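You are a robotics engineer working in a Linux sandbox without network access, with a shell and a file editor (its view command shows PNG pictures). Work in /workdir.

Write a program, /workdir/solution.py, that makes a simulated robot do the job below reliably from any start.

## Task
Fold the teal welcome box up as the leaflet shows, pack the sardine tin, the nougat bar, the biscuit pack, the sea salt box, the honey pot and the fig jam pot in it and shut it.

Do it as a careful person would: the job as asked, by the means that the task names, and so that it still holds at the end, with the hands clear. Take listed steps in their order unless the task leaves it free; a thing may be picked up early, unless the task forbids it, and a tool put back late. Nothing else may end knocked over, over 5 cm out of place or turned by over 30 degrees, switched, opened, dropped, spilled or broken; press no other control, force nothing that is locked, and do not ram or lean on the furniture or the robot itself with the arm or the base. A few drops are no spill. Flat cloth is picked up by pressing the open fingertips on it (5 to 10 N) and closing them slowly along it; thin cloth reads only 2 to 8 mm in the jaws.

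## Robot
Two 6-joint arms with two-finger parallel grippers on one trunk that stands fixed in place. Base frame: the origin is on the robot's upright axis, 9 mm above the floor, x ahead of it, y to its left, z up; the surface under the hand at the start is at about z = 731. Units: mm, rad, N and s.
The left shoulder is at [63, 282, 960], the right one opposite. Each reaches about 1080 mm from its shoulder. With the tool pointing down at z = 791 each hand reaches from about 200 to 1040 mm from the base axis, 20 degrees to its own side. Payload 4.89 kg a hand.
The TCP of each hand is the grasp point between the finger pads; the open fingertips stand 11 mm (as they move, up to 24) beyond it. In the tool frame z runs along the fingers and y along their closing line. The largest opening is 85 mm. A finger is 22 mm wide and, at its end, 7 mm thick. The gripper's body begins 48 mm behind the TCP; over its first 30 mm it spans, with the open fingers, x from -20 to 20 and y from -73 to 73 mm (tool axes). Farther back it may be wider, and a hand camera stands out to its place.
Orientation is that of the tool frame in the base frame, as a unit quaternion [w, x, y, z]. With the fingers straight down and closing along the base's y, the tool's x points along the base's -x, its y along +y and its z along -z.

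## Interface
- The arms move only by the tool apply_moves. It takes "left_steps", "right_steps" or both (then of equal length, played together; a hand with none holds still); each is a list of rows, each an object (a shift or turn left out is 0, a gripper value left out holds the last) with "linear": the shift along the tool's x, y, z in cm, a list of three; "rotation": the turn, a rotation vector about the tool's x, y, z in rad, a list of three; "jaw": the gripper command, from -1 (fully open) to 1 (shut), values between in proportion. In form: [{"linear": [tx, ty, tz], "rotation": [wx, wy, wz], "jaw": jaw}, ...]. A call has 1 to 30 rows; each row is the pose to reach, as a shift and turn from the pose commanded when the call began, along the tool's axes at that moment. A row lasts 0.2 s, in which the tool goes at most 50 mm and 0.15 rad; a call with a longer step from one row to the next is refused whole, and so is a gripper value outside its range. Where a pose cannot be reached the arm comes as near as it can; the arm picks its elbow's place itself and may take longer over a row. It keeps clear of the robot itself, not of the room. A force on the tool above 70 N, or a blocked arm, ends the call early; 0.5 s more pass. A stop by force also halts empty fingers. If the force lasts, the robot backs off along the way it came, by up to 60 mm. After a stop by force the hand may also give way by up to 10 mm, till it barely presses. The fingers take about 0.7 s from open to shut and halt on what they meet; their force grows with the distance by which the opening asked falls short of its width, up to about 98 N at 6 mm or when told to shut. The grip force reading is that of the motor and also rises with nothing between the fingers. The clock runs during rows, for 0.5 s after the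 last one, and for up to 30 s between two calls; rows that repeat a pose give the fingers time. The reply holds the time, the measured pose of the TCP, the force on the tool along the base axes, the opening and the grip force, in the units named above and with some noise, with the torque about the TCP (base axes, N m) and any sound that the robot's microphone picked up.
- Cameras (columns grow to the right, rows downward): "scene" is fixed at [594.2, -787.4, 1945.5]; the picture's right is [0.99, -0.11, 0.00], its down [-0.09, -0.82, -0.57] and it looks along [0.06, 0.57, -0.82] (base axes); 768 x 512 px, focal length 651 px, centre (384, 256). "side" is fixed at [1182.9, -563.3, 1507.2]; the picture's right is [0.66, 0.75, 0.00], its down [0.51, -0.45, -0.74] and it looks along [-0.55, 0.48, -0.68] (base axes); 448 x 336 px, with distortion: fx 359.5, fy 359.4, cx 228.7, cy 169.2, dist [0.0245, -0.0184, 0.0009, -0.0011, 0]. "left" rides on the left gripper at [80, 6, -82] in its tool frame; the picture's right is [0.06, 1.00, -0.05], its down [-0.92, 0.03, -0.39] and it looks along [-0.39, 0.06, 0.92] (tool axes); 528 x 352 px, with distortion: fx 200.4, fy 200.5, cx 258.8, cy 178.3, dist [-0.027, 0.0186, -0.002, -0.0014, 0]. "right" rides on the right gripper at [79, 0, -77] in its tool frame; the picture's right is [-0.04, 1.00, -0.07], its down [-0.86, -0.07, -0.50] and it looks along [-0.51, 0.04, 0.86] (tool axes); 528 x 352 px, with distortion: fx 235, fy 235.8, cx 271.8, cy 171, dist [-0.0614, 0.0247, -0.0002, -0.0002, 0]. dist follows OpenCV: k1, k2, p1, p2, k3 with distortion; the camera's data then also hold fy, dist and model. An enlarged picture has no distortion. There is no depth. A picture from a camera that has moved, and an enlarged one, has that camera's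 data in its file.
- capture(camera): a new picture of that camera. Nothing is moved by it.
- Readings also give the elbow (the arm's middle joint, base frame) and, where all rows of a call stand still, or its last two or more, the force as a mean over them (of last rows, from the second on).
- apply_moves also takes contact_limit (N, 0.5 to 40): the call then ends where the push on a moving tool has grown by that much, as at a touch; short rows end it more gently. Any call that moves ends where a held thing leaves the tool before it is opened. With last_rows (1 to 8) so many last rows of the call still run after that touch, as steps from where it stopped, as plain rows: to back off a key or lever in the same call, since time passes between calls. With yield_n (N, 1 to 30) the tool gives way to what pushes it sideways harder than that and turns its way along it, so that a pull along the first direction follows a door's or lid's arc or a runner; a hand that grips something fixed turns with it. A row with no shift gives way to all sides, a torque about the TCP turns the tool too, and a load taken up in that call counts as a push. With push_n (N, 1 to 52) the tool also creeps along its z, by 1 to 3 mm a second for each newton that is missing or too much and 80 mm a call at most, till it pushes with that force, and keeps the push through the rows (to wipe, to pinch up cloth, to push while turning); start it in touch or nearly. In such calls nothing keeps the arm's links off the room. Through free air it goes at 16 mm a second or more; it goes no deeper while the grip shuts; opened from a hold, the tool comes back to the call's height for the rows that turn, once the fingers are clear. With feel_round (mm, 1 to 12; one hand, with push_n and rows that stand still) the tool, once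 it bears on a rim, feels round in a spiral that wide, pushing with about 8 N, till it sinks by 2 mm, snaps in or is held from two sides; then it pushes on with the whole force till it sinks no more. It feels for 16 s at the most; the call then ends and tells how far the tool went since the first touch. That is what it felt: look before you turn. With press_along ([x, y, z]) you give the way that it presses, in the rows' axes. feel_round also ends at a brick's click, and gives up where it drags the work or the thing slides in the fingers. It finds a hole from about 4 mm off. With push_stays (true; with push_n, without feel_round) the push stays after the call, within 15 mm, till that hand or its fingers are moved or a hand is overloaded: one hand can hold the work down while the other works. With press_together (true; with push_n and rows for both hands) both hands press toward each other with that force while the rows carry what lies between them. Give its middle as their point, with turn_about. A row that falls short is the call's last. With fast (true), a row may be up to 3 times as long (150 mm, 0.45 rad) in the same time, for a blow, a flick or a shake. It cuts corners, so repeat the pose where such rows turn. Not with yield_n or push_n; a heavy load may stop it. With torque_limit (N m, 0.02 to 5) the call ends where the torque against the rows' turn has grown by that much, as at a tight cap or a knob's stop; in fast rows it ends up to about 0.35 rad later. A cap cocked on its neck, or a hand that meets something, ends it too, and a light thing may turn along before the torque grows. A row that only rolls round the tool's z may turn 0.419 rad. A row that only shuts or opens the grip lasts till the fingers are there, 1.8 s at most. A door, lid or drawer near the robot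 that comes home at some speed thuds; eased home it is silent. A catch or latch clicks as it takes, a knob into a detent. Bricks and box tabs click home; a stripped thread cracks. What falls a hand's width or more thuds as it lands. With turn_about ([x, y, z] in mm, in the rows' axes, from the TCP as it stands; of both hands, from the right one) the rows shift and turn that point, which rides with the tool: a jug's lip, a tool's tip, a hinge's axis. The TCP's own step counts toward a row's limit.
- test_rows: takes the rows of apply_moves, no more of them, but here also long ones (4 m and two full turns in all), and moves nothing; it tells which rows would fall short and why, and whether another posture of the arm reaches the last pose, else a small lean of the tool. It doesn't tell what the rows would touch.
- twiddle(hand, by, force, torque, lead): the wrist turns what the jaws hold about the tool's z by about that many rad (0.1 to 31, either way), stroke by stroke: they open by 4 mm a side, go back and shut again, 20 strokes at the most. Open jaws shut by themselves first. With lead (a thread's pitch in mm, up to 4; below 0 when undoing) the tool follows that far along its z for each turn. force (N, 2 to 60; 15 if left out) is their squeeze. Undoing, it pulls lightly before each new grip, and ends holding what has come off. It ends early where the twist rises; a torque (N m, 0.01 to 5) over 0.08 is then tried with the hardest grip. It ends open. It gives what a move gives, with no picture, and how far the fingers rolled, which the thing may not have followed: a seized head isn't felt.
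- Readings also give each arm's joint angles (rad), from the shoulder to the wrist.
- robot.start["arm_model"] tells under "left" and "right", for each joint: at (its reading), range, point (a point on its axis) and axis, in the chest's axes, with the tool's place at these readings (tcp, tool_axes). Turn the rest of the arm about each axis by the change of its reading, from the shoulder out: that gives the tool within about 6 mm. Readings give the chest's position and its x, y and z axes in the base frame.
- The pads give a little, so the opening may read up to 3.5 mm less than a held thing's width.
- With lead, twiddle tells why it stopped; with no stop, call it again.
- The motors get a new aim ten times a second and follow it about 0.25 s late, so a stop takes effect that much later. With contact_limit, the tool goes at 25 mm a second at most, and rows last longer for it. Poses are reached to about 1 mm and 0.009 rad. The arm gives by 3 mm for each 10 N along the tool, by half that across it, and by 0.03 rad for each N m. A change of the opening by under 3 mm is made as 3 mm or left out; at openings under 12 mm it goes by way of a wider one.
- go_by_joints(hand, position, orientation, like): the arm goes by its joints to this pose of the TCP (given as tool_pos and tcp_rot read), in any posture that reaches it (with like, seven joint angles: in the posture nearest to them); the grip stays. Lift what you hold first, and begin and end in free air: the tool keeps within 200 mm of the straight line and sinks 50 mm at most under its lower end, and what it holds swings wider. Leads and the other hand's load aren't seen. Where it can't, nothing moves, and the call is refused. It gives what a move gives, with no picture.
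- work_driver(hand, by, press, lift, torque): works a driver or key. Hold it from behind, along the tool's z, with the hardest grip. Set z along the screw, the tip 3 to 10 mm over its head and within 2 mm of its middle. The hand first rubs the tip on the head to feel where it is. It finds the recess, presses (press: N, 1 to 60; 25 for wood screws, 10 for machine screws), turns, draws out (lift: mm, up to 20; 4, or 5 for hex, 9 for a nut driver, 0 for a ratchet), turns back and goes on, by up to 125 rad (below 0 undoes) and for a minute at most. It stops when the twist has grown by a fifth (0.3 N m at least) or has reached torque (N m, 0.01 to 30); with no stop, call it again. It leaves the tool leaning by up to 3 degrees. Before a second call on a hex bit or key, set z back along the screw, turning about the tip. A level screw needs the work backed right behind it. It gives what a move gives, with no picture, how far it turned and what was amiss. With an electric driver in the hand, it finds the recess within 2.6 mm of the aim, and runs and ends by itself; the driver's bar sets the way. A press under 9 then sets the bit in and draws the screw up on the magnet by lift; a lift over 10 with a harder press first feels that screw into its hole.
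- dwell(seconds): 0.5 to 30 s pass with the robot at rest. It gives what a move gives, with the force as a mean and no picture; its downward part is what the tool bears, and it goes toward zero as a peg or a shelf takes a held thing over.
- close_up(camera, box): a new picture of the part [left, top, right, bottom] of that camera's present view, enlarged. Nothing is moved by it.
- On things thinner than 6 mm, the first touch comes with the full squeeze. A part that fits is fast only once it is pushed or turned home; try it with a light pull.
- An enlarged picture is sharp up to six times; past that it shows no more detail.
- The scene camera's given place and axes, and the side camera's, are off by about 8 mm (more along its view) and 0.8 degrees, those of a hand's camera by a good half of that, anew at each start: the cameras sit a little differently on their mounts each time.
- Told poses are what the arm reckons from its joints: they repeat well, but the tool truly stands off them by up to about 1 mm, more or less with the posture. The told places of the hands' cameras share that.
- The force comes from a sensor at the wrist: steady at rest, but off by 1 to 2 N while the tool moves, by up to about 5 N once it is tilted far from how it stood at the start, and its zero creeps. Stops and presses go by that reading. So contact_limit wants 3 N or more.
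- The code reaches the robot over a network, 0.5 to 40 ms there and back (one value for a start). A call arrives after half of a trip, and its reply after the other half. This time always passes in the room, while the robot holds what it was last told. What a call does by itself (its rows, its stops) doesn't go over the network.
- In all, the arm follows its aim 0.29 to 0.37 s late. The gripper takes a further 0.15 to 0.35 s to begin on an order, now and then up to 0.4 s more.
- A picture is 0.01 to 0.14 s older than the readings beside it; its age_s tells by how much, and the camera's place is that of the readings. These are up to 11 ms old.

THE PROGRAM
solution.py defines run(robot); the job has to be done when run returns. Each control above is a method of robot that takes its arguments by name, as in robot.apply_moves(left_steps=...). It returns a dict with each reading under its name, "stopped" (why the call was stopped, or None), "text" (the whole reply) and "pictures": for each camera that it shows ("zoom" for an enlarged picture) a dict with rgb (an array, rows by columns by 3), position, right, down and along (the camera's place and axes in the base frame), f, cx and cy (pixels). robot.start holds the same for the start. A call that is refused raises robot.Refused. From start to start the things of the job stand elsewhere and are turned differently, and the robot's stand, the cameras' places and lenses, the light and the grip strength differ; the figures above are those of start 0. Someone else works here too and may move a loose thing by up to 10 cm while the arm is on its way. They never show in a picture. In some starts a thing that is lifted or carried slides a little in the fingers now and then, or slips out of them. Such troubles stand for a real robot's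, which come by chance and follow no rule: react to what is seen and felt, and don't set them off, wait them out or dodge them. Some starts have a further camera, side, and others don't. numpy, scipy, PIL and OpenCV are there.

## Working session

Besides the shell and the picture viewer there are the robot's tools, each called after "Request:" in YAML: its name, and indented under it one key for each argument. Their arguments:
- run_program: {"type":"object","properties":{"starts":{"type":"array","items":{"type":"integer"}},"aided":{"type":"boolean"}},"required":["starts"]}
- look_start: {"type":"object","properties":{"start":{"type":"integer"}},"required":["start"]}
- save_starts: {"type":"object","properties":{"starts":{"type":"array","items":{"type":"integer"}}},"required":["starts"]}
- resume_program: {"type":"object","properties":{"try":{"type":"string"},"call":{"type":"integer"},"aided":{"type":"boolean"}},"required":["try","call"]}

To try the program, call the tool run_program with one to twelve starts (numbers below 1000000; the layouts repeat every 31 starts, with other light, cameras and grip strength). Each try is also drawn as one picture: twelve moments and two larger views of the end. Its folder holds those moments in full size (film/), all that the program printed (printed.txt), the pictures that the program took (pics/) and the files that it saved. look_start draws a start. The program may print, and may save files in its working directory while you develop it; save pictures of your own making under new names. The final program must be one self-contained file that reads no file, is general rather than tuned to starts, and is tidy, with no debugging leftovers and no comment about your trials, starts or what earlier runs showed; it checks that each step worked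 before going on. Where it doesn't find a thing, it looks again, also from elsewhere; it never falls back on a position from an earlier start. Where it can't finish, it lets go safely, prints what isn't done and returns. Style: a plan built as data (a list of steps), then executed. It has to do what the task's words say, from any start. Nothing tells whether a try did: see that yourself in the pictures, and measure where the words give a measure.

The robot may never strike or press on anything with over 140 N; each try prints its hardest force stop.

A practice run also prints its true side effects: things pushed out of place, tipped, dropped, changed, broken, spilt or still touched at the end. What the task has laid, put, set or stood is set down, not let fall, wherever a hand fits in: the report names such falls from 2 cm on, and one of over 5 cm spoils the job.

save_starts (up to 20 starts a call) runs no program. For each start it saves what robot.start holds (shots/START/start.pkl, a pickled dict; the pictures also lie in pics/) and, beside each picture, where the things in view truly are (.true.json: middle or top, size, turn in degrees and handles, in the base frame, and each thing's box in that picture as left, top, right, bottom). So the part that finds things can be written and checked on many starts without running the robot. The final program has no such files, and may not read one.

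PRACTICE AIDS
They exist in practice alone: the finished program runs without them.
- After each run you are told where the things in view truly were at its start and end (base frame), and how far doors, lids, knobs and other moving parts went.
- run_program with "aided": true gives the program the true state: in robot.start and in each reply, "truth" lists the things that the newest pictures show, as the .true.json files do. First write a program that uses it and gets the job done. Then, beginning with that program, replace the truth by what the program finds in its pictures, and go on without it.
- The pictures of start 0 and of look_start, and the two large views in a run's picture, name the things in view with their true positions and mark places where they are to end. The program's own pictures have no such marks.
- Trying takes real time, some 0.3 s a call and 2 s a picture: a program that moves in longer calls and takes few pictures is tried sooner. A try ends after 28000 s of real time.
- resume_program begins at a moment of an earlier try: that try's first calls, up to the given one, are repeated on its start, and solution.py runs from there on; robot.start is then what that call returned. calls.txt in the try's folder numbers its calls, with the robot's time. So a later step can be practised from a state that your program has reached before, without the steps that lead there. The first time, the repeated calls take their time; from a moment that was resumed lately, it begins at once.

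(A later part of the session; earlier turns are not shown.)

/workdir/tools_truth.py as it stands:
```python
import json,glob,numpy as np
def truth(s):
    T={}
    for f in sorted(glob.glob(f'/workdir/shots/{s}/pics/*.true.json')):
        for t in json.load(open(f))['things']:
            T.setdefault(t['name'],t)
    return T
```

View /workdir/pics/m0.png

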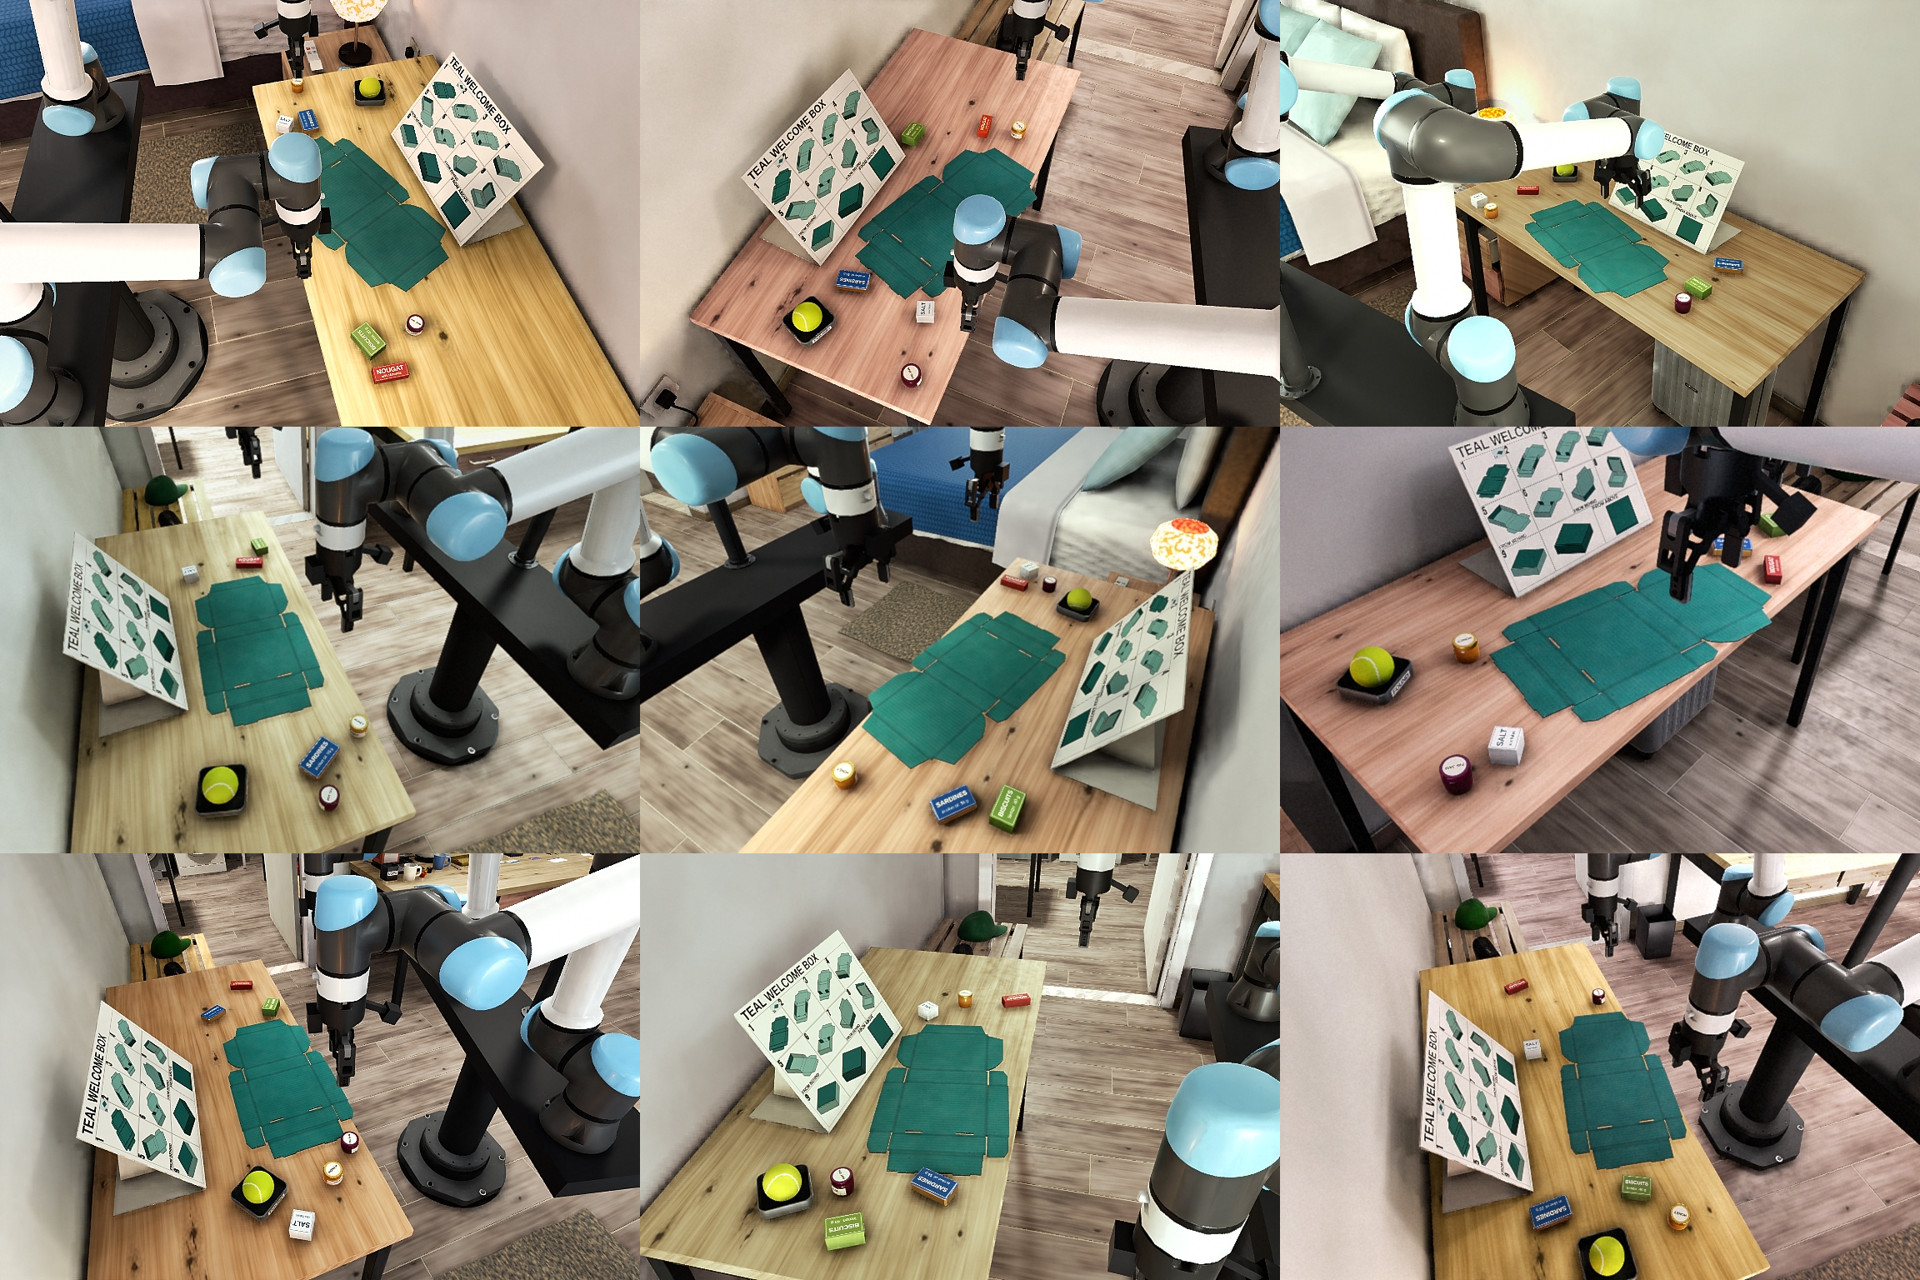

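```bash
cd /workdir; python3 -c "
from tools_truth import *
from collections import defaultdict
D=defaultdict(list)
for s in range(40):
    T=truth(s)
    b=T['teal welcome box']; c=np.array(b['centre']); a=np.radians(b['yaw'])
    R=np.array([[np.cos(a),-np.sin(a),0],[np.sin(a),np.cos(a),0],[0,0,1]])
    for n,t in T.items():
        if n.startswith('teal'):
            for k in ['centre','pivot','top']:
                if k in t: D[n,k].append(R.T@(np.array(t[k])-c))
            if 'handles' in t: D[n,'h'].append(R.T@(np.array(t['handles'][0])-c))
            if 'axis' in t: D[n,'axis'].append(R.T@np.array(t['axis'])); D[n,'so'].append(t['shut_open']+[t['now']])
for k in sorted(D): print(k[0][17:],k[1],len(D[k]),np.round(np.mean(D[k],0),1),np.round(np.std(D[k],0),1))
print(truth(4)['grey lost property dish'] if 'grey lost property dish' in truth(4) else '')
for s in range(40):
    T=truth(s)
    if 'tennis ball' in T: print(s,T['tennis ball'],T.get('grey lost property dish'))
"
cat > solution.py <<'E'
import numpy as np
def run(robot):
    r=robot.close_up(camera='scene',box=[180,0,460,210])
    r=robot.close_up(camera='scene',box=[200,20,340,113])
    r=robot.close_up(camera='scene',box=[300,0,440,93])
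    r=robot.close_up(camera='scene',box=[220,70,370,190])
    r=robot.close_up(camera='scene',box=[310,40,460,160])
    r=robot.close_up(camera='scene',box=[240,160,600,370])
    print(r['text'])
    print({k:v for k,v in r['pictures']['zoom'].items() if k!='rgb'}, r['pictures']['zoom']['rgb'].shape)
    print(robot.start.get('truth'))
E
```

```text
 centre 40 [0. 0. 0.] [0. 0. 0.]
back wall axis 13 [ 1. -0.  0.] [0. 0. 0.]
back wall centre 13 [  0.3 111.4   0. ] [0.5 0.3 0. ]
back wall pivot 13 [ 0.2 86.5  0. ] [0.5 0.4 0. ]
back wall so 13 [90.  0.  0.] [0. 0. 0.]
front wall axis 23 [-1. -0.  0.] [0. 0. 0.]
front wall centre 23 [   0.  -111.4    0. ] [0.7 0.3 0. ]
front wall pivot 23 [ -0.1 -86.7   0. ] [0.7 0.5 0. ]
front wall so 23 [90.  0.  0.] [0. 0. 0.]
inner wall axis 26 [-1. -0.  0.] [0. 0. 0.]
inner wall centre 26 [  -0.  -166.5    0. ] [1.  0.3 0. ]
inner wall h 26 [ 1.000e-01 -1.827e+02  0.000e+00] [1.  0.4 0. ]
inner wall pivot 26 [  -0.  -142.5    0. ] [0.8 0.3 0. ]
inner wall so 26 [90.  0.  0.] [0. 0. 0.]
inside top 40 [0.1 1.6 1.4] [0.4 0.5 0.5]
left back ear axis 4 [1. 0. 0.] [0. 0. 0.]
left back ear centre 4 [-120.8  110.7    0. ] [0.5 0.5 0. ]
left back ear h 4 [-110.9  131.5    0. ] [0.5 0.9 0. ]
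left back ear pivot 4 [-121.6   82.8    0. ] [0.6 0.7 0. ]
left back ear so 4 [90.  0.  0.] [0. 0. 0.]
left front ear axis 9 [-1. -0.  0.] [0. 0. 0.]
left front ear centre 9 [-121.1 -112.6    0. ] [0.5 0.6 0. ]
left front ear h 9 [-111.2 -135.4    0. ] [0.7 0.7 0. ]
left front ear pivot 9 [-121.7  -83.4    0. ] [0.5 0.8 0. ]
left front ear so 9 [90.  0.  0.] [0. 0. 0.]
left lid wing axis 15 [0. 1. 0.] [0. 0. 0.]
left lid wing centre 15 [-110.8  220.4    0. ] [1.1 0.7 0. ]
left lid wing h 15 [-124.9  231.7    0. ] [1.1 0.6 0. ]
left lid wing pivot 15 [-91.7 217.3   0. ] [1.  0.7 0. ]
left lid wing so 15 [90.  0.  0.] [0. 0. 0.]
left side axis 3 [-0.  1.  0.] [0. 0. 0.]
left side centre 3 [-121.4   -0.7    0. ] [0.1 0.7 0. ]
left side pivot 3 [-96.8  -0.5   0. ] [0.3 0.6 0. ]
left side so 3 [90.  0.  0.] [0. 0. 0.]
lid axis 26 [ 1. -0.  0.] [0. 0. 0.]
lid centre 26 [2.000e-01 2.171e+02 0.000e+00] [1.1 0.5 0. ]
lid pivot 26 [  0.2 135.6   0. ] [0.8 0.4 0. ]
lid so 26 [90.  0.  0.] [0. 0. 0.]
lid flap axis 30 [ 1. -0.  0.] [0. 0. 0.]
lid flap centre 30 [  0.5 318.7   0. ] [1.7 0.4 0. ]
lid flap h 30 [  0.4 331.5   0. ] [1.8 0.4 0. ]
lid flap pivot 30 [  0.4 298.6   0. ] [1.7 0.3 0. ]
lid flap so 30 [90.  0.  0.] [0. 0. 0.]
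right back ear axis 23 [1. 0. 0.] [0. 0. 0.]
right back ear centre 23 [121.  110.7   0. ] [0.8 0.7 0. ]
right back ear h 23 [116.7 131.8   0. ] [0.8 0.6 0. ]
right back ear pivot 23 [121.9  83.3   0. ] [0.5 0.7 0. ]
right back ear so 23 [90.  0.  0.] [0. 0. 0.]
right front ear axis 33 [-1.  0.  0.] [0. 0. 0.]
right front ear centre 33 [ 121.  -112.5    0. ] [0.6 0.8 0. ]
right front ear h 33 [ 116.7 -135.4    0. ] [0.7 0.7 0. ]
right front ear pivot 33 [121.7 -83.3   0. ] [0.6 0.9 0. ]
right front ear so 33 [90.  0.  0.] [0. 0. 0.]
right lid wing axis 34 [-0. -1.  0.] [0. 0. 0.]
right lid wing centre 34 [111.2 220.4   0. ] [1.3 0.8 0. ]
right lid wing h 34 [125.1 231.5   0. ] [1.4 0.8 0. ]
right lid wing pivot 34 [ 92.1 217.2   0. ] [1.3 0.7 0. ]
right lid wing so 34 [90.  0.  0.] [0. 0. 0.]
right side axis 29 [ 0. -1.  0.] [0. 0. 0.]
right side centre 29 [ 1.212e+02 -1.000e-01  0.000e+00] [0.4 0.7 0. ]
right side pivot 29 [96.5 -0.1  0. ] [0.3 0.7 0. ]
right side so 29 [90.  0.  0.] [0. 0. 0.]
wall top axis 26 [-1. -0.  0.] [0. 0. 0.]
wall top centre 26 [   0.  -139.2    0. ] [1.  0.4 0. ]
wall top pivot 26 [-1.000e-01 -1.357e+02  0.000e+00] [0.8 0.4 0. ]
wall top so 26 [90.  0.  0.] [0. 0. 0.]

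6 {'name': 'tennis ball', 'centre': [794.0, 468.0, 771.0], 'size': [66.0, 66.0, 66.0], 'yaw': -131.0, 'tilt': 0, 'foot_top_z': [738.0, 804.0], 'box': [276, 215, 309, 248]} None
11 {'name': 'tennis ball', 'centre': [729.0, 533.0, 782.0], 'size': [66.0, 66.0, 66.0], 'yaw': -78.0, 'tilt': 0, 'foot_top_z': [749.0, 815.0], 'box': [345, 177, 389, 219]} None
13 {'name': 'tennis ball', 'centre': [895.0, 422.0, 775.0], 'size': [66.0, 66.0, 66.0], 'yaw': -29.0, 'tilt': 0, 'foot_top_z': [742.0, 808.0], 'box': [341, 209, 373, 231]} None
34 {'name': 'tennis ball', 'centre': [933.0, 335.0, 770.0], 'size': [66.0, 66.0, 66.0], 'yaw': -107.0, 'tilt': 0, 'foot_top_z': [737.0, 803.0], 'box': [264, 245, 296, 279]} None
35 {'name': 'tennis ball', 'centre': [873.0, 403.0, 783.0], 'size': [66.0, 66.0, 66.0], 'yaw': -93.0, 'tilt': 0, 'foot_top_z': [750.0, 816.0], 'box': [278, 240, 307, 271]} {'name': 'grey lost property dish', 'centre': [873.0, 403.0, 758.0], 'size': [98.0, 98.0, 24.0], 'yaw': -93.0, 'tilt': 0, 'foot_top_z': [746.0, 770.0], 'box': [269, 227, 315, 269]}
37 {'name': 'tennis ball', 'centre': [794.0, 468.0, 771.0], 'size': [66.0, 66.0, 66.0], 'yaw': -131.0, 'tilt': 0, 'foot_top_z': [738.0, 804.0], 'box': [267, 191, 299, 223]} {'name': 'grey lost property dish', 'centre': [794.0, 468.0, 747.0], 'size': [94.0, 94.0, 24.0], 'yaw': -131.0, 'tilt': 0, 'foot_top_z': [734.0, 759.0], 'box': [253, 174, 311, 226]}
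39 {'name': 'tennis ball', 'centre': [964.0, 438.0, 778.0], 'size': [66.0, 66.0, 66.0], 'yaw': 172.0, 'tilt': 0, 'foot_top_z': [745.0, 811.0], 'box': [304, 261, 341, 302]} None
```

Request:
run_program:
  starts: [5]
  aided: true

```text
start 5: the program ran to its end; ended at 0 s after 6 calls; force stops 0; side effects: none; picture: runs/003_start5/film.png
truly, at the start (base frame, mm): teal welcome box middle [798.0, 41.0, 742.0], turned 169.0 degrees; sardine tin middle [810.0, -365.0, 753.0], turned -141.0 degrees; teal welcome box inside top [797.0, 39.0, 744.0], turned 169.0 degrees; nougat bar middle [700.0, -348.0, 752.0], turned -55.0 degrees; biscuit pack middle [795.0, -507.0, 755.0], turned -29.0 degrees; sea salt box middle [732.0, 326.0, 759.0], turned -52.0 degrees; honey pot middle [947.0, 237.0, 761.0], turned 71.0 degrees; fig jam pot middle [739.0, 406.0, 761.0], turned 61.0 degrees; teal welcome box right lid wing middle [646.0, -153.0, 742.0], turned to 0.0 degrees (shut 90.0, open 0.0); teal welcome box lid flap middle [735.0, -272.0, 742.0], turned to 0.0 degrees (shut 90.0, open 0.0); teal welcome box lid middle [755.0, -172.0, 742.0], turned to 0.0 degrees (shut 90.0, open 0.0); teal welcome box right back ear middle [657.0, -44.0, 742.0], turned to 0.0 degrees (shut 90.0, open 0.0); teal welcome box back wall middle [776.0, -68.0, 742.0], turned to -0.0 degrees (shut 90.0, open 0.0); teal welcome box left lid wing middle [863.0, -197.0, 742.0], turned to 0.0 degrees (shut 90.0, open 0.0); teal welcome box right front ear middle [701.0, 175.0, 742.0], turned to -0.0 degrees (shut 90.0, open 0.0); teal welcome box right side middle [679.0, 65.0, 742.0], turned to 0.0 degrees (shut 90.0, open 0.0)
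truly, at the end (base frame, mm): teal welcome box middle [798.0, 41.0, 742.0], turned 169.0 degrees; sardine tin middle [810.0, -365.0, 753.0], turned -141.0 degrees; teal welcome box inside top [797.0, 39.0, 744.0], turned 169.0 degrees; nougat bar middle [700.0, -348.0, 752.0], turned -55.0 degrees; biscuit pack middle [795.0, -507.0, 755.0], turned -29.0 degrees; sea salt box middle [732.0, 326.0, 759.0], turned -52.0 degrees; honey pot middle [947.0, 237.0, 761.0], turned 71.0 degrees; fig jam pot middle [739.0, 406.0, 761.0], turned 61.0 degrees; teal welcome box right lid wing middle [646.0, -153.0, 742.0], turned to 0.0 degrees (shut 90.0, open 0.0); teal welcome box lid flap middle [735.0, -272.0, 742.0], turned to 0.0 degrees (shut 90.0, open 0.0); teal welcome box lid middle [755.0, -172.0, 742.0], turned to 0.0 degrees (shut 90.0, open 0.0); teal welcome box right back ear middle [657.0, -44.0, 742.0], turned to 0.0 degrees (shut 90.0, open 0.0); teal welcome box back wall middle [776.0, -68.0, 742.0], turned to -0.0 degrees (shut 90.0, open 0.0); teal welcome box left lid wing middle [863.0, -197.0, 742.0], turned to 0.0 degrees (shut 90.0, open 0.0); teal welcome box right front ear middle [701.0, 175.0, 742.0], turned to -0.0 degrees (shut 90.0, open 0.0); teal welcome box right side middle [679.0, 65.0, 742.0], turned to 0.0 degrees (shut 90.0, open 0.0)
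truly, parts that move: teal welcome box right lid wing turns from 90 (shut) to 0 (open) degrees: 0 at the start, 0 to 0 on the way, 0 at the end; teal welcome box lid flap turns from 90 (shut) to 0 (open) degrees: 0 at the start, 0 to 0 on the way, 0 at the end; teal welcome box lid turns from 90 (shut) to 0 (open) degrees: 0 at the start, 0 to 0 on the way, 0 at the end; teal welcome box right back ear turns from 90 (shut) to 0 (open) degrees: 0 at the start, 0 to 0 on the way, 0 at the end; teal welcome box back wall turns from 90 (shut) to 0 (open) degrees: -0 at the start, -0 to -0 on the way, -0 at the end; teal welcome box left lid wing turns from 90 (shut) to 0 (open) degrees: 0 at the start, 0 to 0 on the way, 0 at the end; teal welcome box right front ear turns from 90 (shut) to 0 (open) degrees: -0 at the start, -0 to -0 on the way, -0 at the end; teal welcome box right side turns from 90 (shut) to 0 (open) degrees: 0 at the start, 0 to 0 on the way, 0 at the end
welcome box inside', 'top': [797.0, 39.0, 744.0], 'size': [166.0, 136.0], 'yaw': 169.0}, {'name': 'nougat bar', 'centre': [700.0, -348.0, 752.0], 'size': [76.0, 31.0, 23.0], 'yaw': -55.0, 'tilt': 0, 'foot_top_z': [741.0, 764.0]}, {'name': 'biscuit pack', 'centre': [795.0, -507.0, 755.0], 'size': [62.0, 41.0, 29.0], 'yaw': -29.0, 'tilt': 0, 'foot_top_z': [741.0, 770.0]}, {'name': 'sea salt box', 'centre': [732.0, 326.0, 759.0], 'size': [41.0, 41.0, 35.0], 'yaw': -52.0, 'tilt': 0, 'foot_top_z': [741.0, 776.0]}, {'name': 'honey pot', 'centre': [947.0, 237.0, 761.0], 'size': [42.0, 42.0, 39.0], 'yaw': 71.0, 'tilt': 0, 'foot_top_z': [741.0, 780.0]}, {'name': 'fig jam pot', 'centre': [739.0, 406.0, 761.0], 'size': [42.0, 42.0, 39.0], 'yaw': 61.0, 'tilt': 0, 'foot_top_z': [741.0, 780.0]}, {'name': 'teal welcome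 box right lid wing', 'centre': [646.0, -153.0, 742.0], 'handles': [[630.0, -162.0, 742.0]], 'moves': 'turns', 'axis': [0.2, 0.98, 0.0], 'pivot': [665.0, -154.0, 742.0], 'now': 0.0, 'shut_open': [90.0, 0.0]}, {'name': 'teal welcome box lid flap', 'centre': [735.0, -272.0, 742.0], 'handles': [[733.0, -284.0, 742.0]], 'moves': 'turns', 'axis': [-0.98, 0.2, 0.0], 'pivot': [739.0, -252.0, 742.0], 'now': 0.0, 'shut_open': [90.0, 0.0]}, {'name': 'teal welcome box lid', 'centre': [755.0, -172.0, 742.0], 'moves': 'turns', 'axis': [-0.98, 0.2, 0.0], 'pivot': [771.0, -92.0, 742.0], 'now': 0.0, 'shut_open': [90.0, 0.0]}, {'name': 'teal welcome box right back ear', 'centre': [657.0, -44.0, 742.0], 'handles': [[657.0, -65.0, 742.0]], 'moves': 'turns', 'axis': [-0.98, 0.2, 0.0], 'pivot': [662.0, -17.0, 742.0], 'now': 0.0, 'shut_open': [90.0, 0.0]}, {'name': 'teal welcome box back wall', 'centre': [776.0, -68.0, 742.0], 'moves': 'turns', 'axis': [-0.98, 0.2, 0.0], 'pivot': [781.0, -44.0, 742.0], 'now': -0.0, 'shut_open': [90.0, 0.0]}, {'name': 'teal welcome box left lid wing', 'centre': [863.0, -197.0, 742.0], 'handles': [[875.0, -211.0, 742.0]], 'moves': 'turns', 'axis': [-0.2, -0.98, 0.0], 'pivot': [845.0, -190.0, 742.0], 'now': 0.0, 'shut_open': [90.0, 0.0]}, {'name': 'teal welcome box right front ear', 'centre': [701.0, 175.0, 742.0], 'handles': [[710.0, 196.0, 742.0]], 'moves': 'turns', 'axis': [0.98, -0.2, 0.0], 'pivot': [695.0, 146.0, 742.0], 'now': -0.0, 'shut_open': [90.0, 0.0]}, {'name': 'teal welcome box right side', 'centre': [679.0, 65.0, 742.0], 'moves': 'turns', 'axis': [0.2, 0.98, 0.0], 'pivot': [703.0, 60.0, 742.0], 'now': 0.0, 'shut_open': [90.0, 0.0]}]
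```

```bash
cd /workdir; ls runs/003_start5 runs/003_start5/*/; cat runs/003_start5/calls.txt; head -c 1500 runs/003_start5/printed.txt; python3 -c "
from PIL import Image
import glob
for f in sorted(glob.glob('runs/003_start5/pics/*.png')): print(f,Image.open(f).size)"
```

```text
runs/003_start5:
calls.txt
film
film.png
pics
printed.txt
solution.py

runs/003_start5/film/:
00_0s.png
01_0s.png
02_0s.png
03_0s.png
04_0s.png
05_0s.png
06_0s.png
07_0s.png
08_0s.png
09_0s.png
10_0s.png
11_0s.png

runs/003_start5/pics/:
000_left.json
000_left.png
000_right.json
000_right.png
000_scene.json
000_scene.png
000_side.json
000_side.png
001_zoom.json
001_zoom.png
002_zoom.json
002_zoom.png
003_zoom.json
003_zoom.png
004_zoom.json
004_zoom.png
005_zoom.json
005_zoom.png
006_zoom.json
006_zoom.png
1 0.0 s close_up
2 0.1 s close_up
3 0.1 s close_up
4 0.1 s close_up
5 0.1 s close_up
6 0.1 s close_up
2.13 times; it has an f, cx and cy of its own
{'position': array([ 252.7,  626. , 1411.2]), 'right': array([-0.7228, -0.6911,  0.    ]), 'down': array([-0.4381,  0.4582, -0.7733]), 'along': array([ 0.5344, -0.5589, -0.634 ]), 'f': 1500.5, 'cx': 307.2, 'cy': 236.8, 'age_s': 0.037} (512, 768, 3)
[{'name': 'teal welcome box', 'centre': [798.0, 41.0, 742.0], 'size': [193.0, 173.0, 3.0], 'yaw': 169.0, 'tilt': 0, 'foot_top_z': [741.0, 744.0]}, {'name': 'sardine tin', 'centre': [810.0, -365.0, 753.0], 'size': [83.0, 49.0, 23.0], 'yaw': -141.0, 'tilt': 0, 'foot_top_z': [741.0, 764.0]}, {'name': 'teal welcome box inside', 'top': [797.0, 39.0, 744.0], 'size': [166.0, 136.0], 'yaw': 169.0}, {'name': 'nougat bar', 'centre': [700.0, -348.0, 752.0], 'size': [76.0, 31.0, 23.0], 'yaw': -55.0, 'tilt': 0, 'foot_top_z': [741.0, 764.0]}, {'name': 'biscuit pack', 'centre': [795.0, -507.0, 755.0], 'size': [62.0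, 41.0, 29.0], 'yaw': -29.0, 'tilt': 0, 'foot_top_z': [741.0, 770.0]}, {'name': 'sea salt box', 'centre': [732.0, 326.0, 759.0], 'size': [41.0, 41.0, 35.0], 'yaw': -52.0, 'tilt': 0, 'foot_top_z': [741.0, 776.0]}, {'name': 'honey pot', 'centre': [947.0, 237.0, 761.0], 'size': [42.0, 42.0, 39.0], 'yaw': 71.0, 'tilt': 0, 'foot_top_z': [741.0, 780.0]}, {'name': 'fig jam pot', 'centre': [739.0, 406.0, 761.0], 'size': [42.0, 42.0, 39.0], 'yaw': 61.0, 'tilt': 0, 'foot_top_z': [741.0, 780.0]}, {'name': 'teal welcome box right lid wing', 'centre': [646.0, -153.0, 742.0], 'handles': [[630.0, -162.0, 7runs/003_start5/pics/000_left.png (528, 352)
runs/003_start5/pics/000_right.png (528, 352)
runs/003_start5/pics/000_scene.png (768, 512)
runs/003_start5/pics/000_side.png (448, 336)
runs/003_start5/pics/001_zoom.png (768, 512)
runs/003_start5/pics/002_zoom.png (768, 512)
runs/003_start5/pics/003_zoom.png (768, 512)
runs/003_start5/pics/004_zoom.png (768, 512)
runs/003_start5/pics/005_zoom.png (768, 512)
runs/003_start5/pics/006_zoom.png (768, 512)
```

```bash
cd /workdir; cat > mont.py <<'E'
import sys
from PIL import Image
out=sys.argv[1]; cols=int(sys.argv[2]); fs=sys.argv[3:]
ims=[Image.open(f).convert('RGB') for f in fs]
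w=max(i.size[0] for i in ims); h=max(i.size[1] for i in ims)
rows=(len(ims)+cols-1)//cols
m=Image.new('RGB',(w*cols,h*rows))
for k,i in enumerate(ims): m.paste(i,(w*(k%cols),h*(k//cols)))
if m.size[0]>1600: m=m.resize((1600,int(m.size[1]*1600/m.size[0])),Image.LANCZOS)
m.save(out)
E
python3 mont.py pics/a.png 2 runs/003_start5/pics/00[1-6]_zoom.png
```

```text
(no output)
```

View /workdir/pics/a.png

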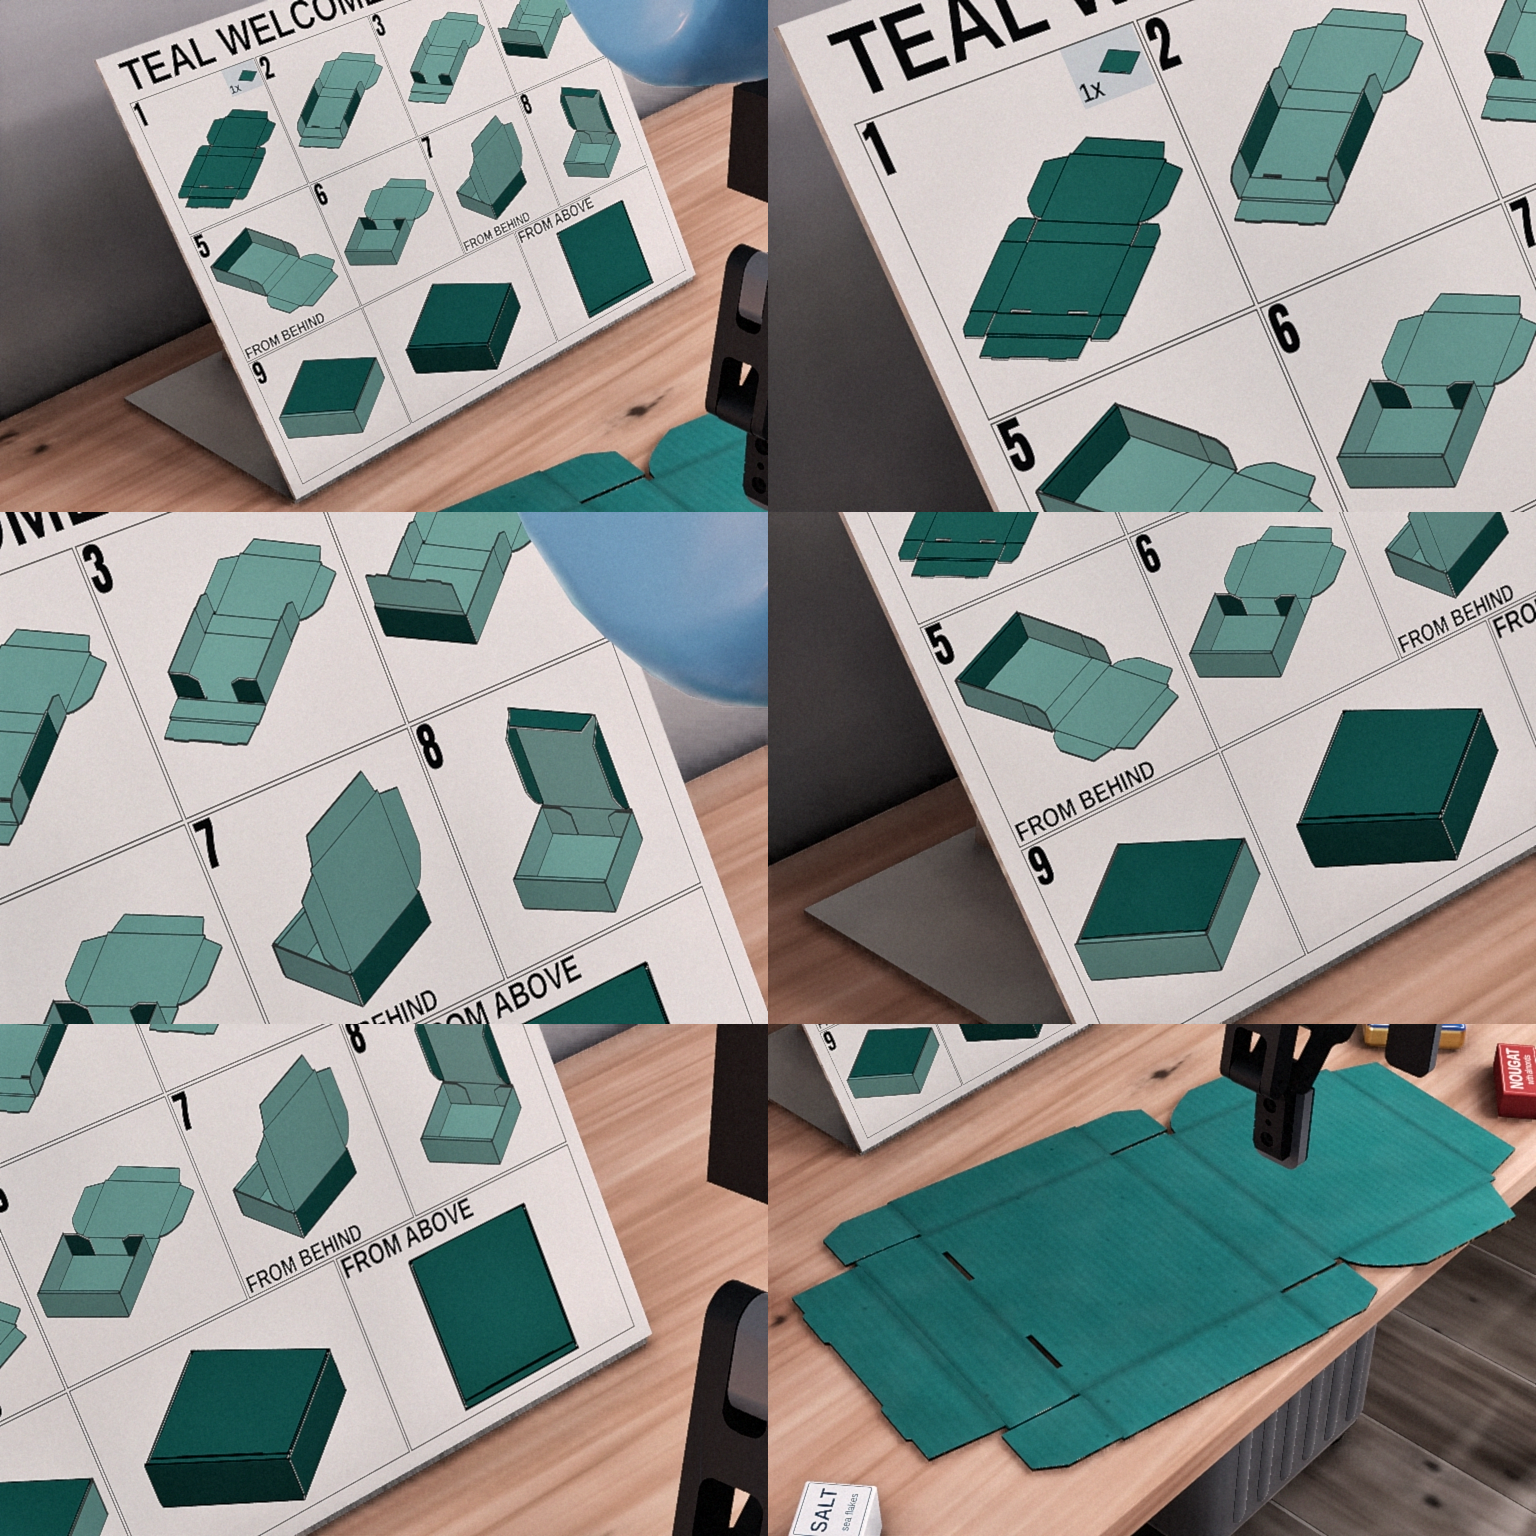

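```bash
cd /workdir; pip list 2>/dev/null | head -40; python3 -c "
from tools_truth import *
ab=lambda n:''.join(w[0] for w in n.split()[3:]).upper() if n!='teal welcome box lid' else 'LID'
for s in range(31):
    T=truth(s)
    print(s,' '.join(sorted(ab(n) for n in T if 'moves' in T[n])))
"
python3 -c "
from PIL import Image
im=Image.new('RGB',(528*3,352*4))
for i,s in enumerate([10,3,19,25,29,28]):
    for j,c in enumerate(['left','right']):
        k=2*i+j
        im.paste(Image.open(f'shots/{s}/pics/000_{c}.png'),(528*(i%3),352*(2*(i//3)+j)))
im.save('pics/a.png')"
```

```text
0 FW IW LFE LS RBE RFE RLW WT
1 IW LF LID LLW RFE RLW RS WT
2 FW IW LF LID RFE RLW RS WT
3 FW IW LF LID RFE RLW RS WT
4 IW LF LID RBE RFE RLW RS WT
5 BW LF LID LLW RBE RFE RLW RS
6 FW IW LF RBE RFE RLW WT
7 LF LID RBE RLW RS
8 FW IW LF LID LLW RFE RLW WT
9 BW FW IW LFE RBE RFE RS WT
10 FW IW LF LFE RFE RLW RS WT
11 BW LBE LF LID LLW RBE RLW
12 BW LF LID LLW RBE RFE RLW RS
13 FW IW LFE LS RFE RS WT
14 FW IW LF LID RFE RLW RS WT
15 BW LF LID LLW RBE RFE RLW RS
16 FW IW LF LFE RFE RLW RS WT
17 FW IW LFE LS RFE RLW RS WT
18 FW LF LID RBE RFE RLW RS WT
19 BW LF LID LLW RBE RFE RLW RS
20 FW IW LFE RFE RS WT
21 BW LF LID LLW RBE RFE RLW RS
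22 BW LBE LF LID LLW RBE RLW
23 FW IW LF LID RBE RFE RLW WT
24 BW LBE LF LID LLW RBE RLW RS
25 IW LF LID LLW RBE RFE RLW WT
26 FW IW LID RBE RFE RLW RS WT
27 BW IW LF LID LLW RBE RFE RLW
28 FW IW LF LID RFE RLW RS WT
29 BW LF LID LLW RBE RFE RLW RS
30 FW IW RBE RFE RS WT
```

View /workdir/pics/a.png

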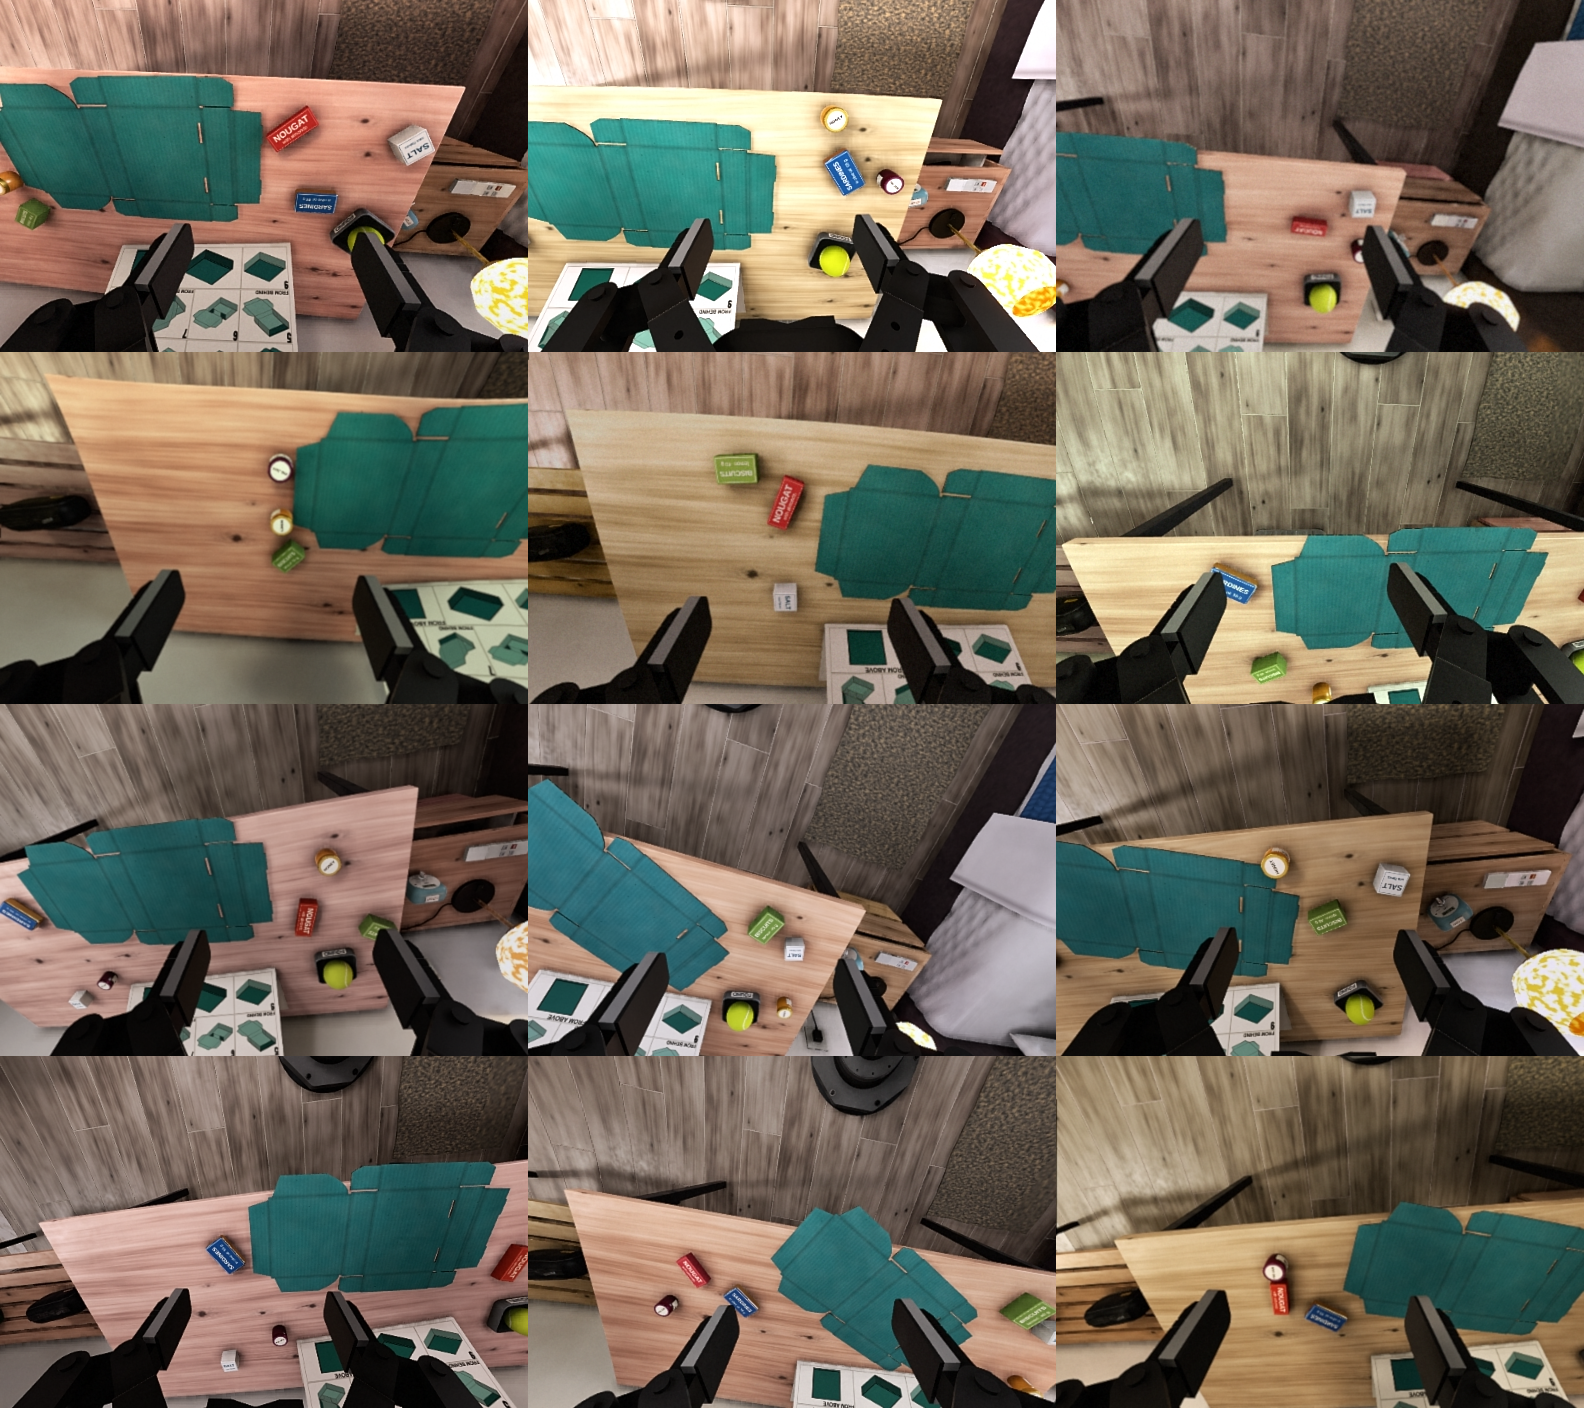

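```bash
cd /workdir; mkdir -p dev; cat > dev/lib0.py <<'E'
import numpy as np, cv2, pickle
from scipy.spatial.transform import Rotation as Rot, Slerp
from PIL import Image
np.set_printoptions(precision=1,suppress=True,linewidth=200)
TIP=24.0
def V(*a): return np.array(a,float)
def unit(v): v=np.asarray(v,float); return v/np.linalg.norm(v)
def rot(axis,deg): return Rot.from_rotvec(unit(axis)*np.radians(deg)).as_matrix()
def q2R(q): return Rot.from_quat([q[1],q[2],q[3],q[0]]).as_matrix()
X,Y,Z=np.eye(3)
def axes(z,x):
    z=unit(z); x=np.asarray(x,float); x=unit(x-z*(x@z)); return np.column_stack([x,np.cross(z,x),z])
class Rig:
    def __init__(s,robot):
        s.r=robot; s.last=robot.start; s.cmd={}; s.jaw={}; s.T={}; s.n=0
        for h in('left','right'):
            s.cmd[h]=s.meas(h); s.jaw[h]=None
        s.note(robot.start)
    def note(s,r):
        if 'left_tool_pos' in r: s.last=r
        s.fresh=[]
        for t in r.get('truth') or []: s.T[t['name']]=t; s.fresh.append(t)
    def meas(s,h): return V(*s.last[h+'_tool_pos']),q2R(s.last[h+'_tcp_rot'])
    def force(s,h): return V(*s.last[h+'_wrist_force'])
    def frame(s):
        b=s.T['teal welcome box']; s.O=V(*b['centre'][:2],b['foot_top_z'][0]); s.B=rot(Z,b['yaw'])
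    def W(s,p,R): R=s.B@R; return s.O+s.B@V(*p)-TIP*R[:,2],R
    def tip(s,h,cmd=False):
        p,R=s.cmd[h] if cmd else s.meas(h); return s.B.T@(p+TIP*R[:,2]-s.O)
    def rows(s,paths,**kw):
        n=max(len(p) for p in paths.values())
        for i in range(0,n,30):
            a={}; end={}
            for h,P in paths.items():
                P=(P+[P[-1]]*(n-len(P)))[i:i+30]; p0,R0=s.cmd[h]; L=[]
                for p,R,j in P:
                    d=dict(linear=list(R0.T@(p-p0)/10),rotation=list(Rot.from_matrix(R0.T@R).as_rotvec()))
                    if j is not None: d['jaw']=j
                    L.append(d)
                a[h+'_steps']=L; end[h]=P[-1][:2]
            r=s.r.apply_moves(**a,**kw); s.note(r)
            for h in paths: s.cmd[h]=s.meas(h) if r['stopped'] or 'push_n' in kw else end[h]
            if r['stopped']: print('STOP',r['stopped']); return r
        return r
    def go(s,step=40,turn=.14,hold=0,kw={},**goals):
        """goals: hand=[(tip in box frame,R in box frame[,width]),...]"""
        goals={h:(g if isinstance(g,list) else [g]) for h,g in goals.items()}
        m=max(len(g) for g in goals.values()); cur={h:(s.tip(h,True),s.B.T@s.cmd[h][1]) for h in goals}; paths={h:[] for h in goals}
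        for k in range(m):
            G={h:g[min(k,len(g)-1)] for h,g in goals.items()}; n=1
            for h,g in G.items():
                a=Rot.from_matrix(cur[h][1].T@g[1]).magnitude()
                n=max(n,int(np.ceil((np.linalg.norm(V(*g[0])-cur[h][0])+a*TIP)/step-1e-6)),int(np.ceil(a/turn)))
            for h,g in G.items():
                w=Rot.from_matrix(cur[h][1].T@g[1]).as_rotvec()
                for i in range(1,n+1):
                    t=i/n; j=None if len(g)<3 else 1-2*g[2]/85
                    paths[h].append((*s.W(cur[h][0]*(1-t)+t*V(*g[0]),cur[h][1]@Rot.from_rotvec(w*t).as_matrix()),j))
                cur[h]=(V(*g[0]),g[1])
        for h in paths: paths[h]+=[paths[h][-1]]*hold
        return s.rows(paths,**kw)
    def say(s,tag='',hands=('left','right')):
        print(tag,'t%.0f'%s.last['t'],*['%s tip%s err%s F%s w%.1f'%(h[0],s.tip(h),s.tip(h)-s.tip(h,True),s.B.T@s.force(h),s.last[h+'_width']) for h in hands],s.ang())
    def ang(s):
        ab=lambda n:''.join(w[0] for w in n.split()[3:]).upper() if n!='teal welcome box lid' else 'LID'
        o=' '.join('%s=%.0f'%(ab(t['name']),t['now']) for t in s.fresh if 'now' in t and abs(t['now'])>0.6)
        for t in s.fresh:
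            if t['name']=='teal welcome box': o+=' box%s %s tilt%s'%(s.B.T@(V(*t['centre'])-s.O),t['yaw'],t['tilt'])
        return o
    def zoom(s,p=(0,0,20),r=170,cam='scene',tag=''):
        c=CAMS[cam]; d=s.O+s.B@V(*p)-c['position']; z=d@c['along']; u=c['cx']+c['f']*(d@c['right'])/z; v=c['cy']+c['f']*(d@c['down'])/z; k=c['f']*r/z
        H,Wd=c['rgb'].shape[:2]
        q=s.r.close_up(camera=cam,box=[int(max(0,u-k)),int(max(0,v-k*2/3)),int(min(Wd,u+k)),int(min(H,v+k*2/3))]); s.note(q); print('  zoom',tag,s.ang()); return q
E
cat > dev/e1.py <<'E'
def run(robot):
    global CAMS
    CAMS=robot.start['pictures']
    g=Rig(robot); g.frame()
    D=axes(-Z,X)
    r=g.go(left=((0,-100,200),D,0),right=((0,200,200),D,0)); print(r['text'][:1500],list(r),list(r['pictures'])); g.say()
    for c in('left','right'): g.note(robot.capture(camera=c)); print(g.ang(),len(g.fresh))
    L=rot(X,20)@D; Rr=rot(X,-20)@D
    g.go(left=((-20,-55,15),D),right=((0,200,15),D)); g.say()
    r=g.go(right=((0,200,-5),D),step=1,kw=dict(contact_limit=4)); g.say('touch lid'); print(r['text'][:600])
    g.note(robot.dwell(seconds=.5)); g.say()
    g.go(right=((0,200,30),D)); g.say()
    g.go(right=((-150,200,15),D)); g.say()
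    r=g.go(right=((-150,200,-5),D),step=1,kw=dict(contact_limit=4)); g.say('touch table')
    g.go(right=((-150,200,30),D)); g.say()
    r=g.go(left=((-20,-55,-5),D),step=1,kw=dict(contact_limit=4)); g.say('touch base')
    p=g.tip('left',True)
    for d in (1,2,3,5):
        g.go(left=(p-Z*d,D),hold=2); g.say('press %d'%d)
    g.zoom((-20,-55,50),120); g.zoom((-20,-55,50),120,'side')
    g.go(left=(p+Z*20,D),hold=2); g.say('up')
    g.go(right=((0,200,130),axes(-Y-Z*.3,Z))); g.say()
    robot.capture(camera='right')
    robot.close_up(camera='right',box=[132,20,396,196])
    g.go(left=(p+Z*20,axes(-Z,Y)),hold=2); g.say('up')
    robot.close_up(camera='right',box=[132,20,396,196])
    g.go(left=(p+Z*20,axes(-Z,-Y+.01*X)),hold=2); g.say('up')
    robot.close_up(camera='right',box=[132,20,396,196])
    for w in (20,45,85):
        g.go(left=(p+Z*20,axes(-Z,-Y+.01*X),w),hold=5); g.say('up')
        robot.close_up(camera='right',box=[132,20,396,196])
E
cat dev/lib0.py dev/e1.py > solution.py
```

```text
(no output)
```

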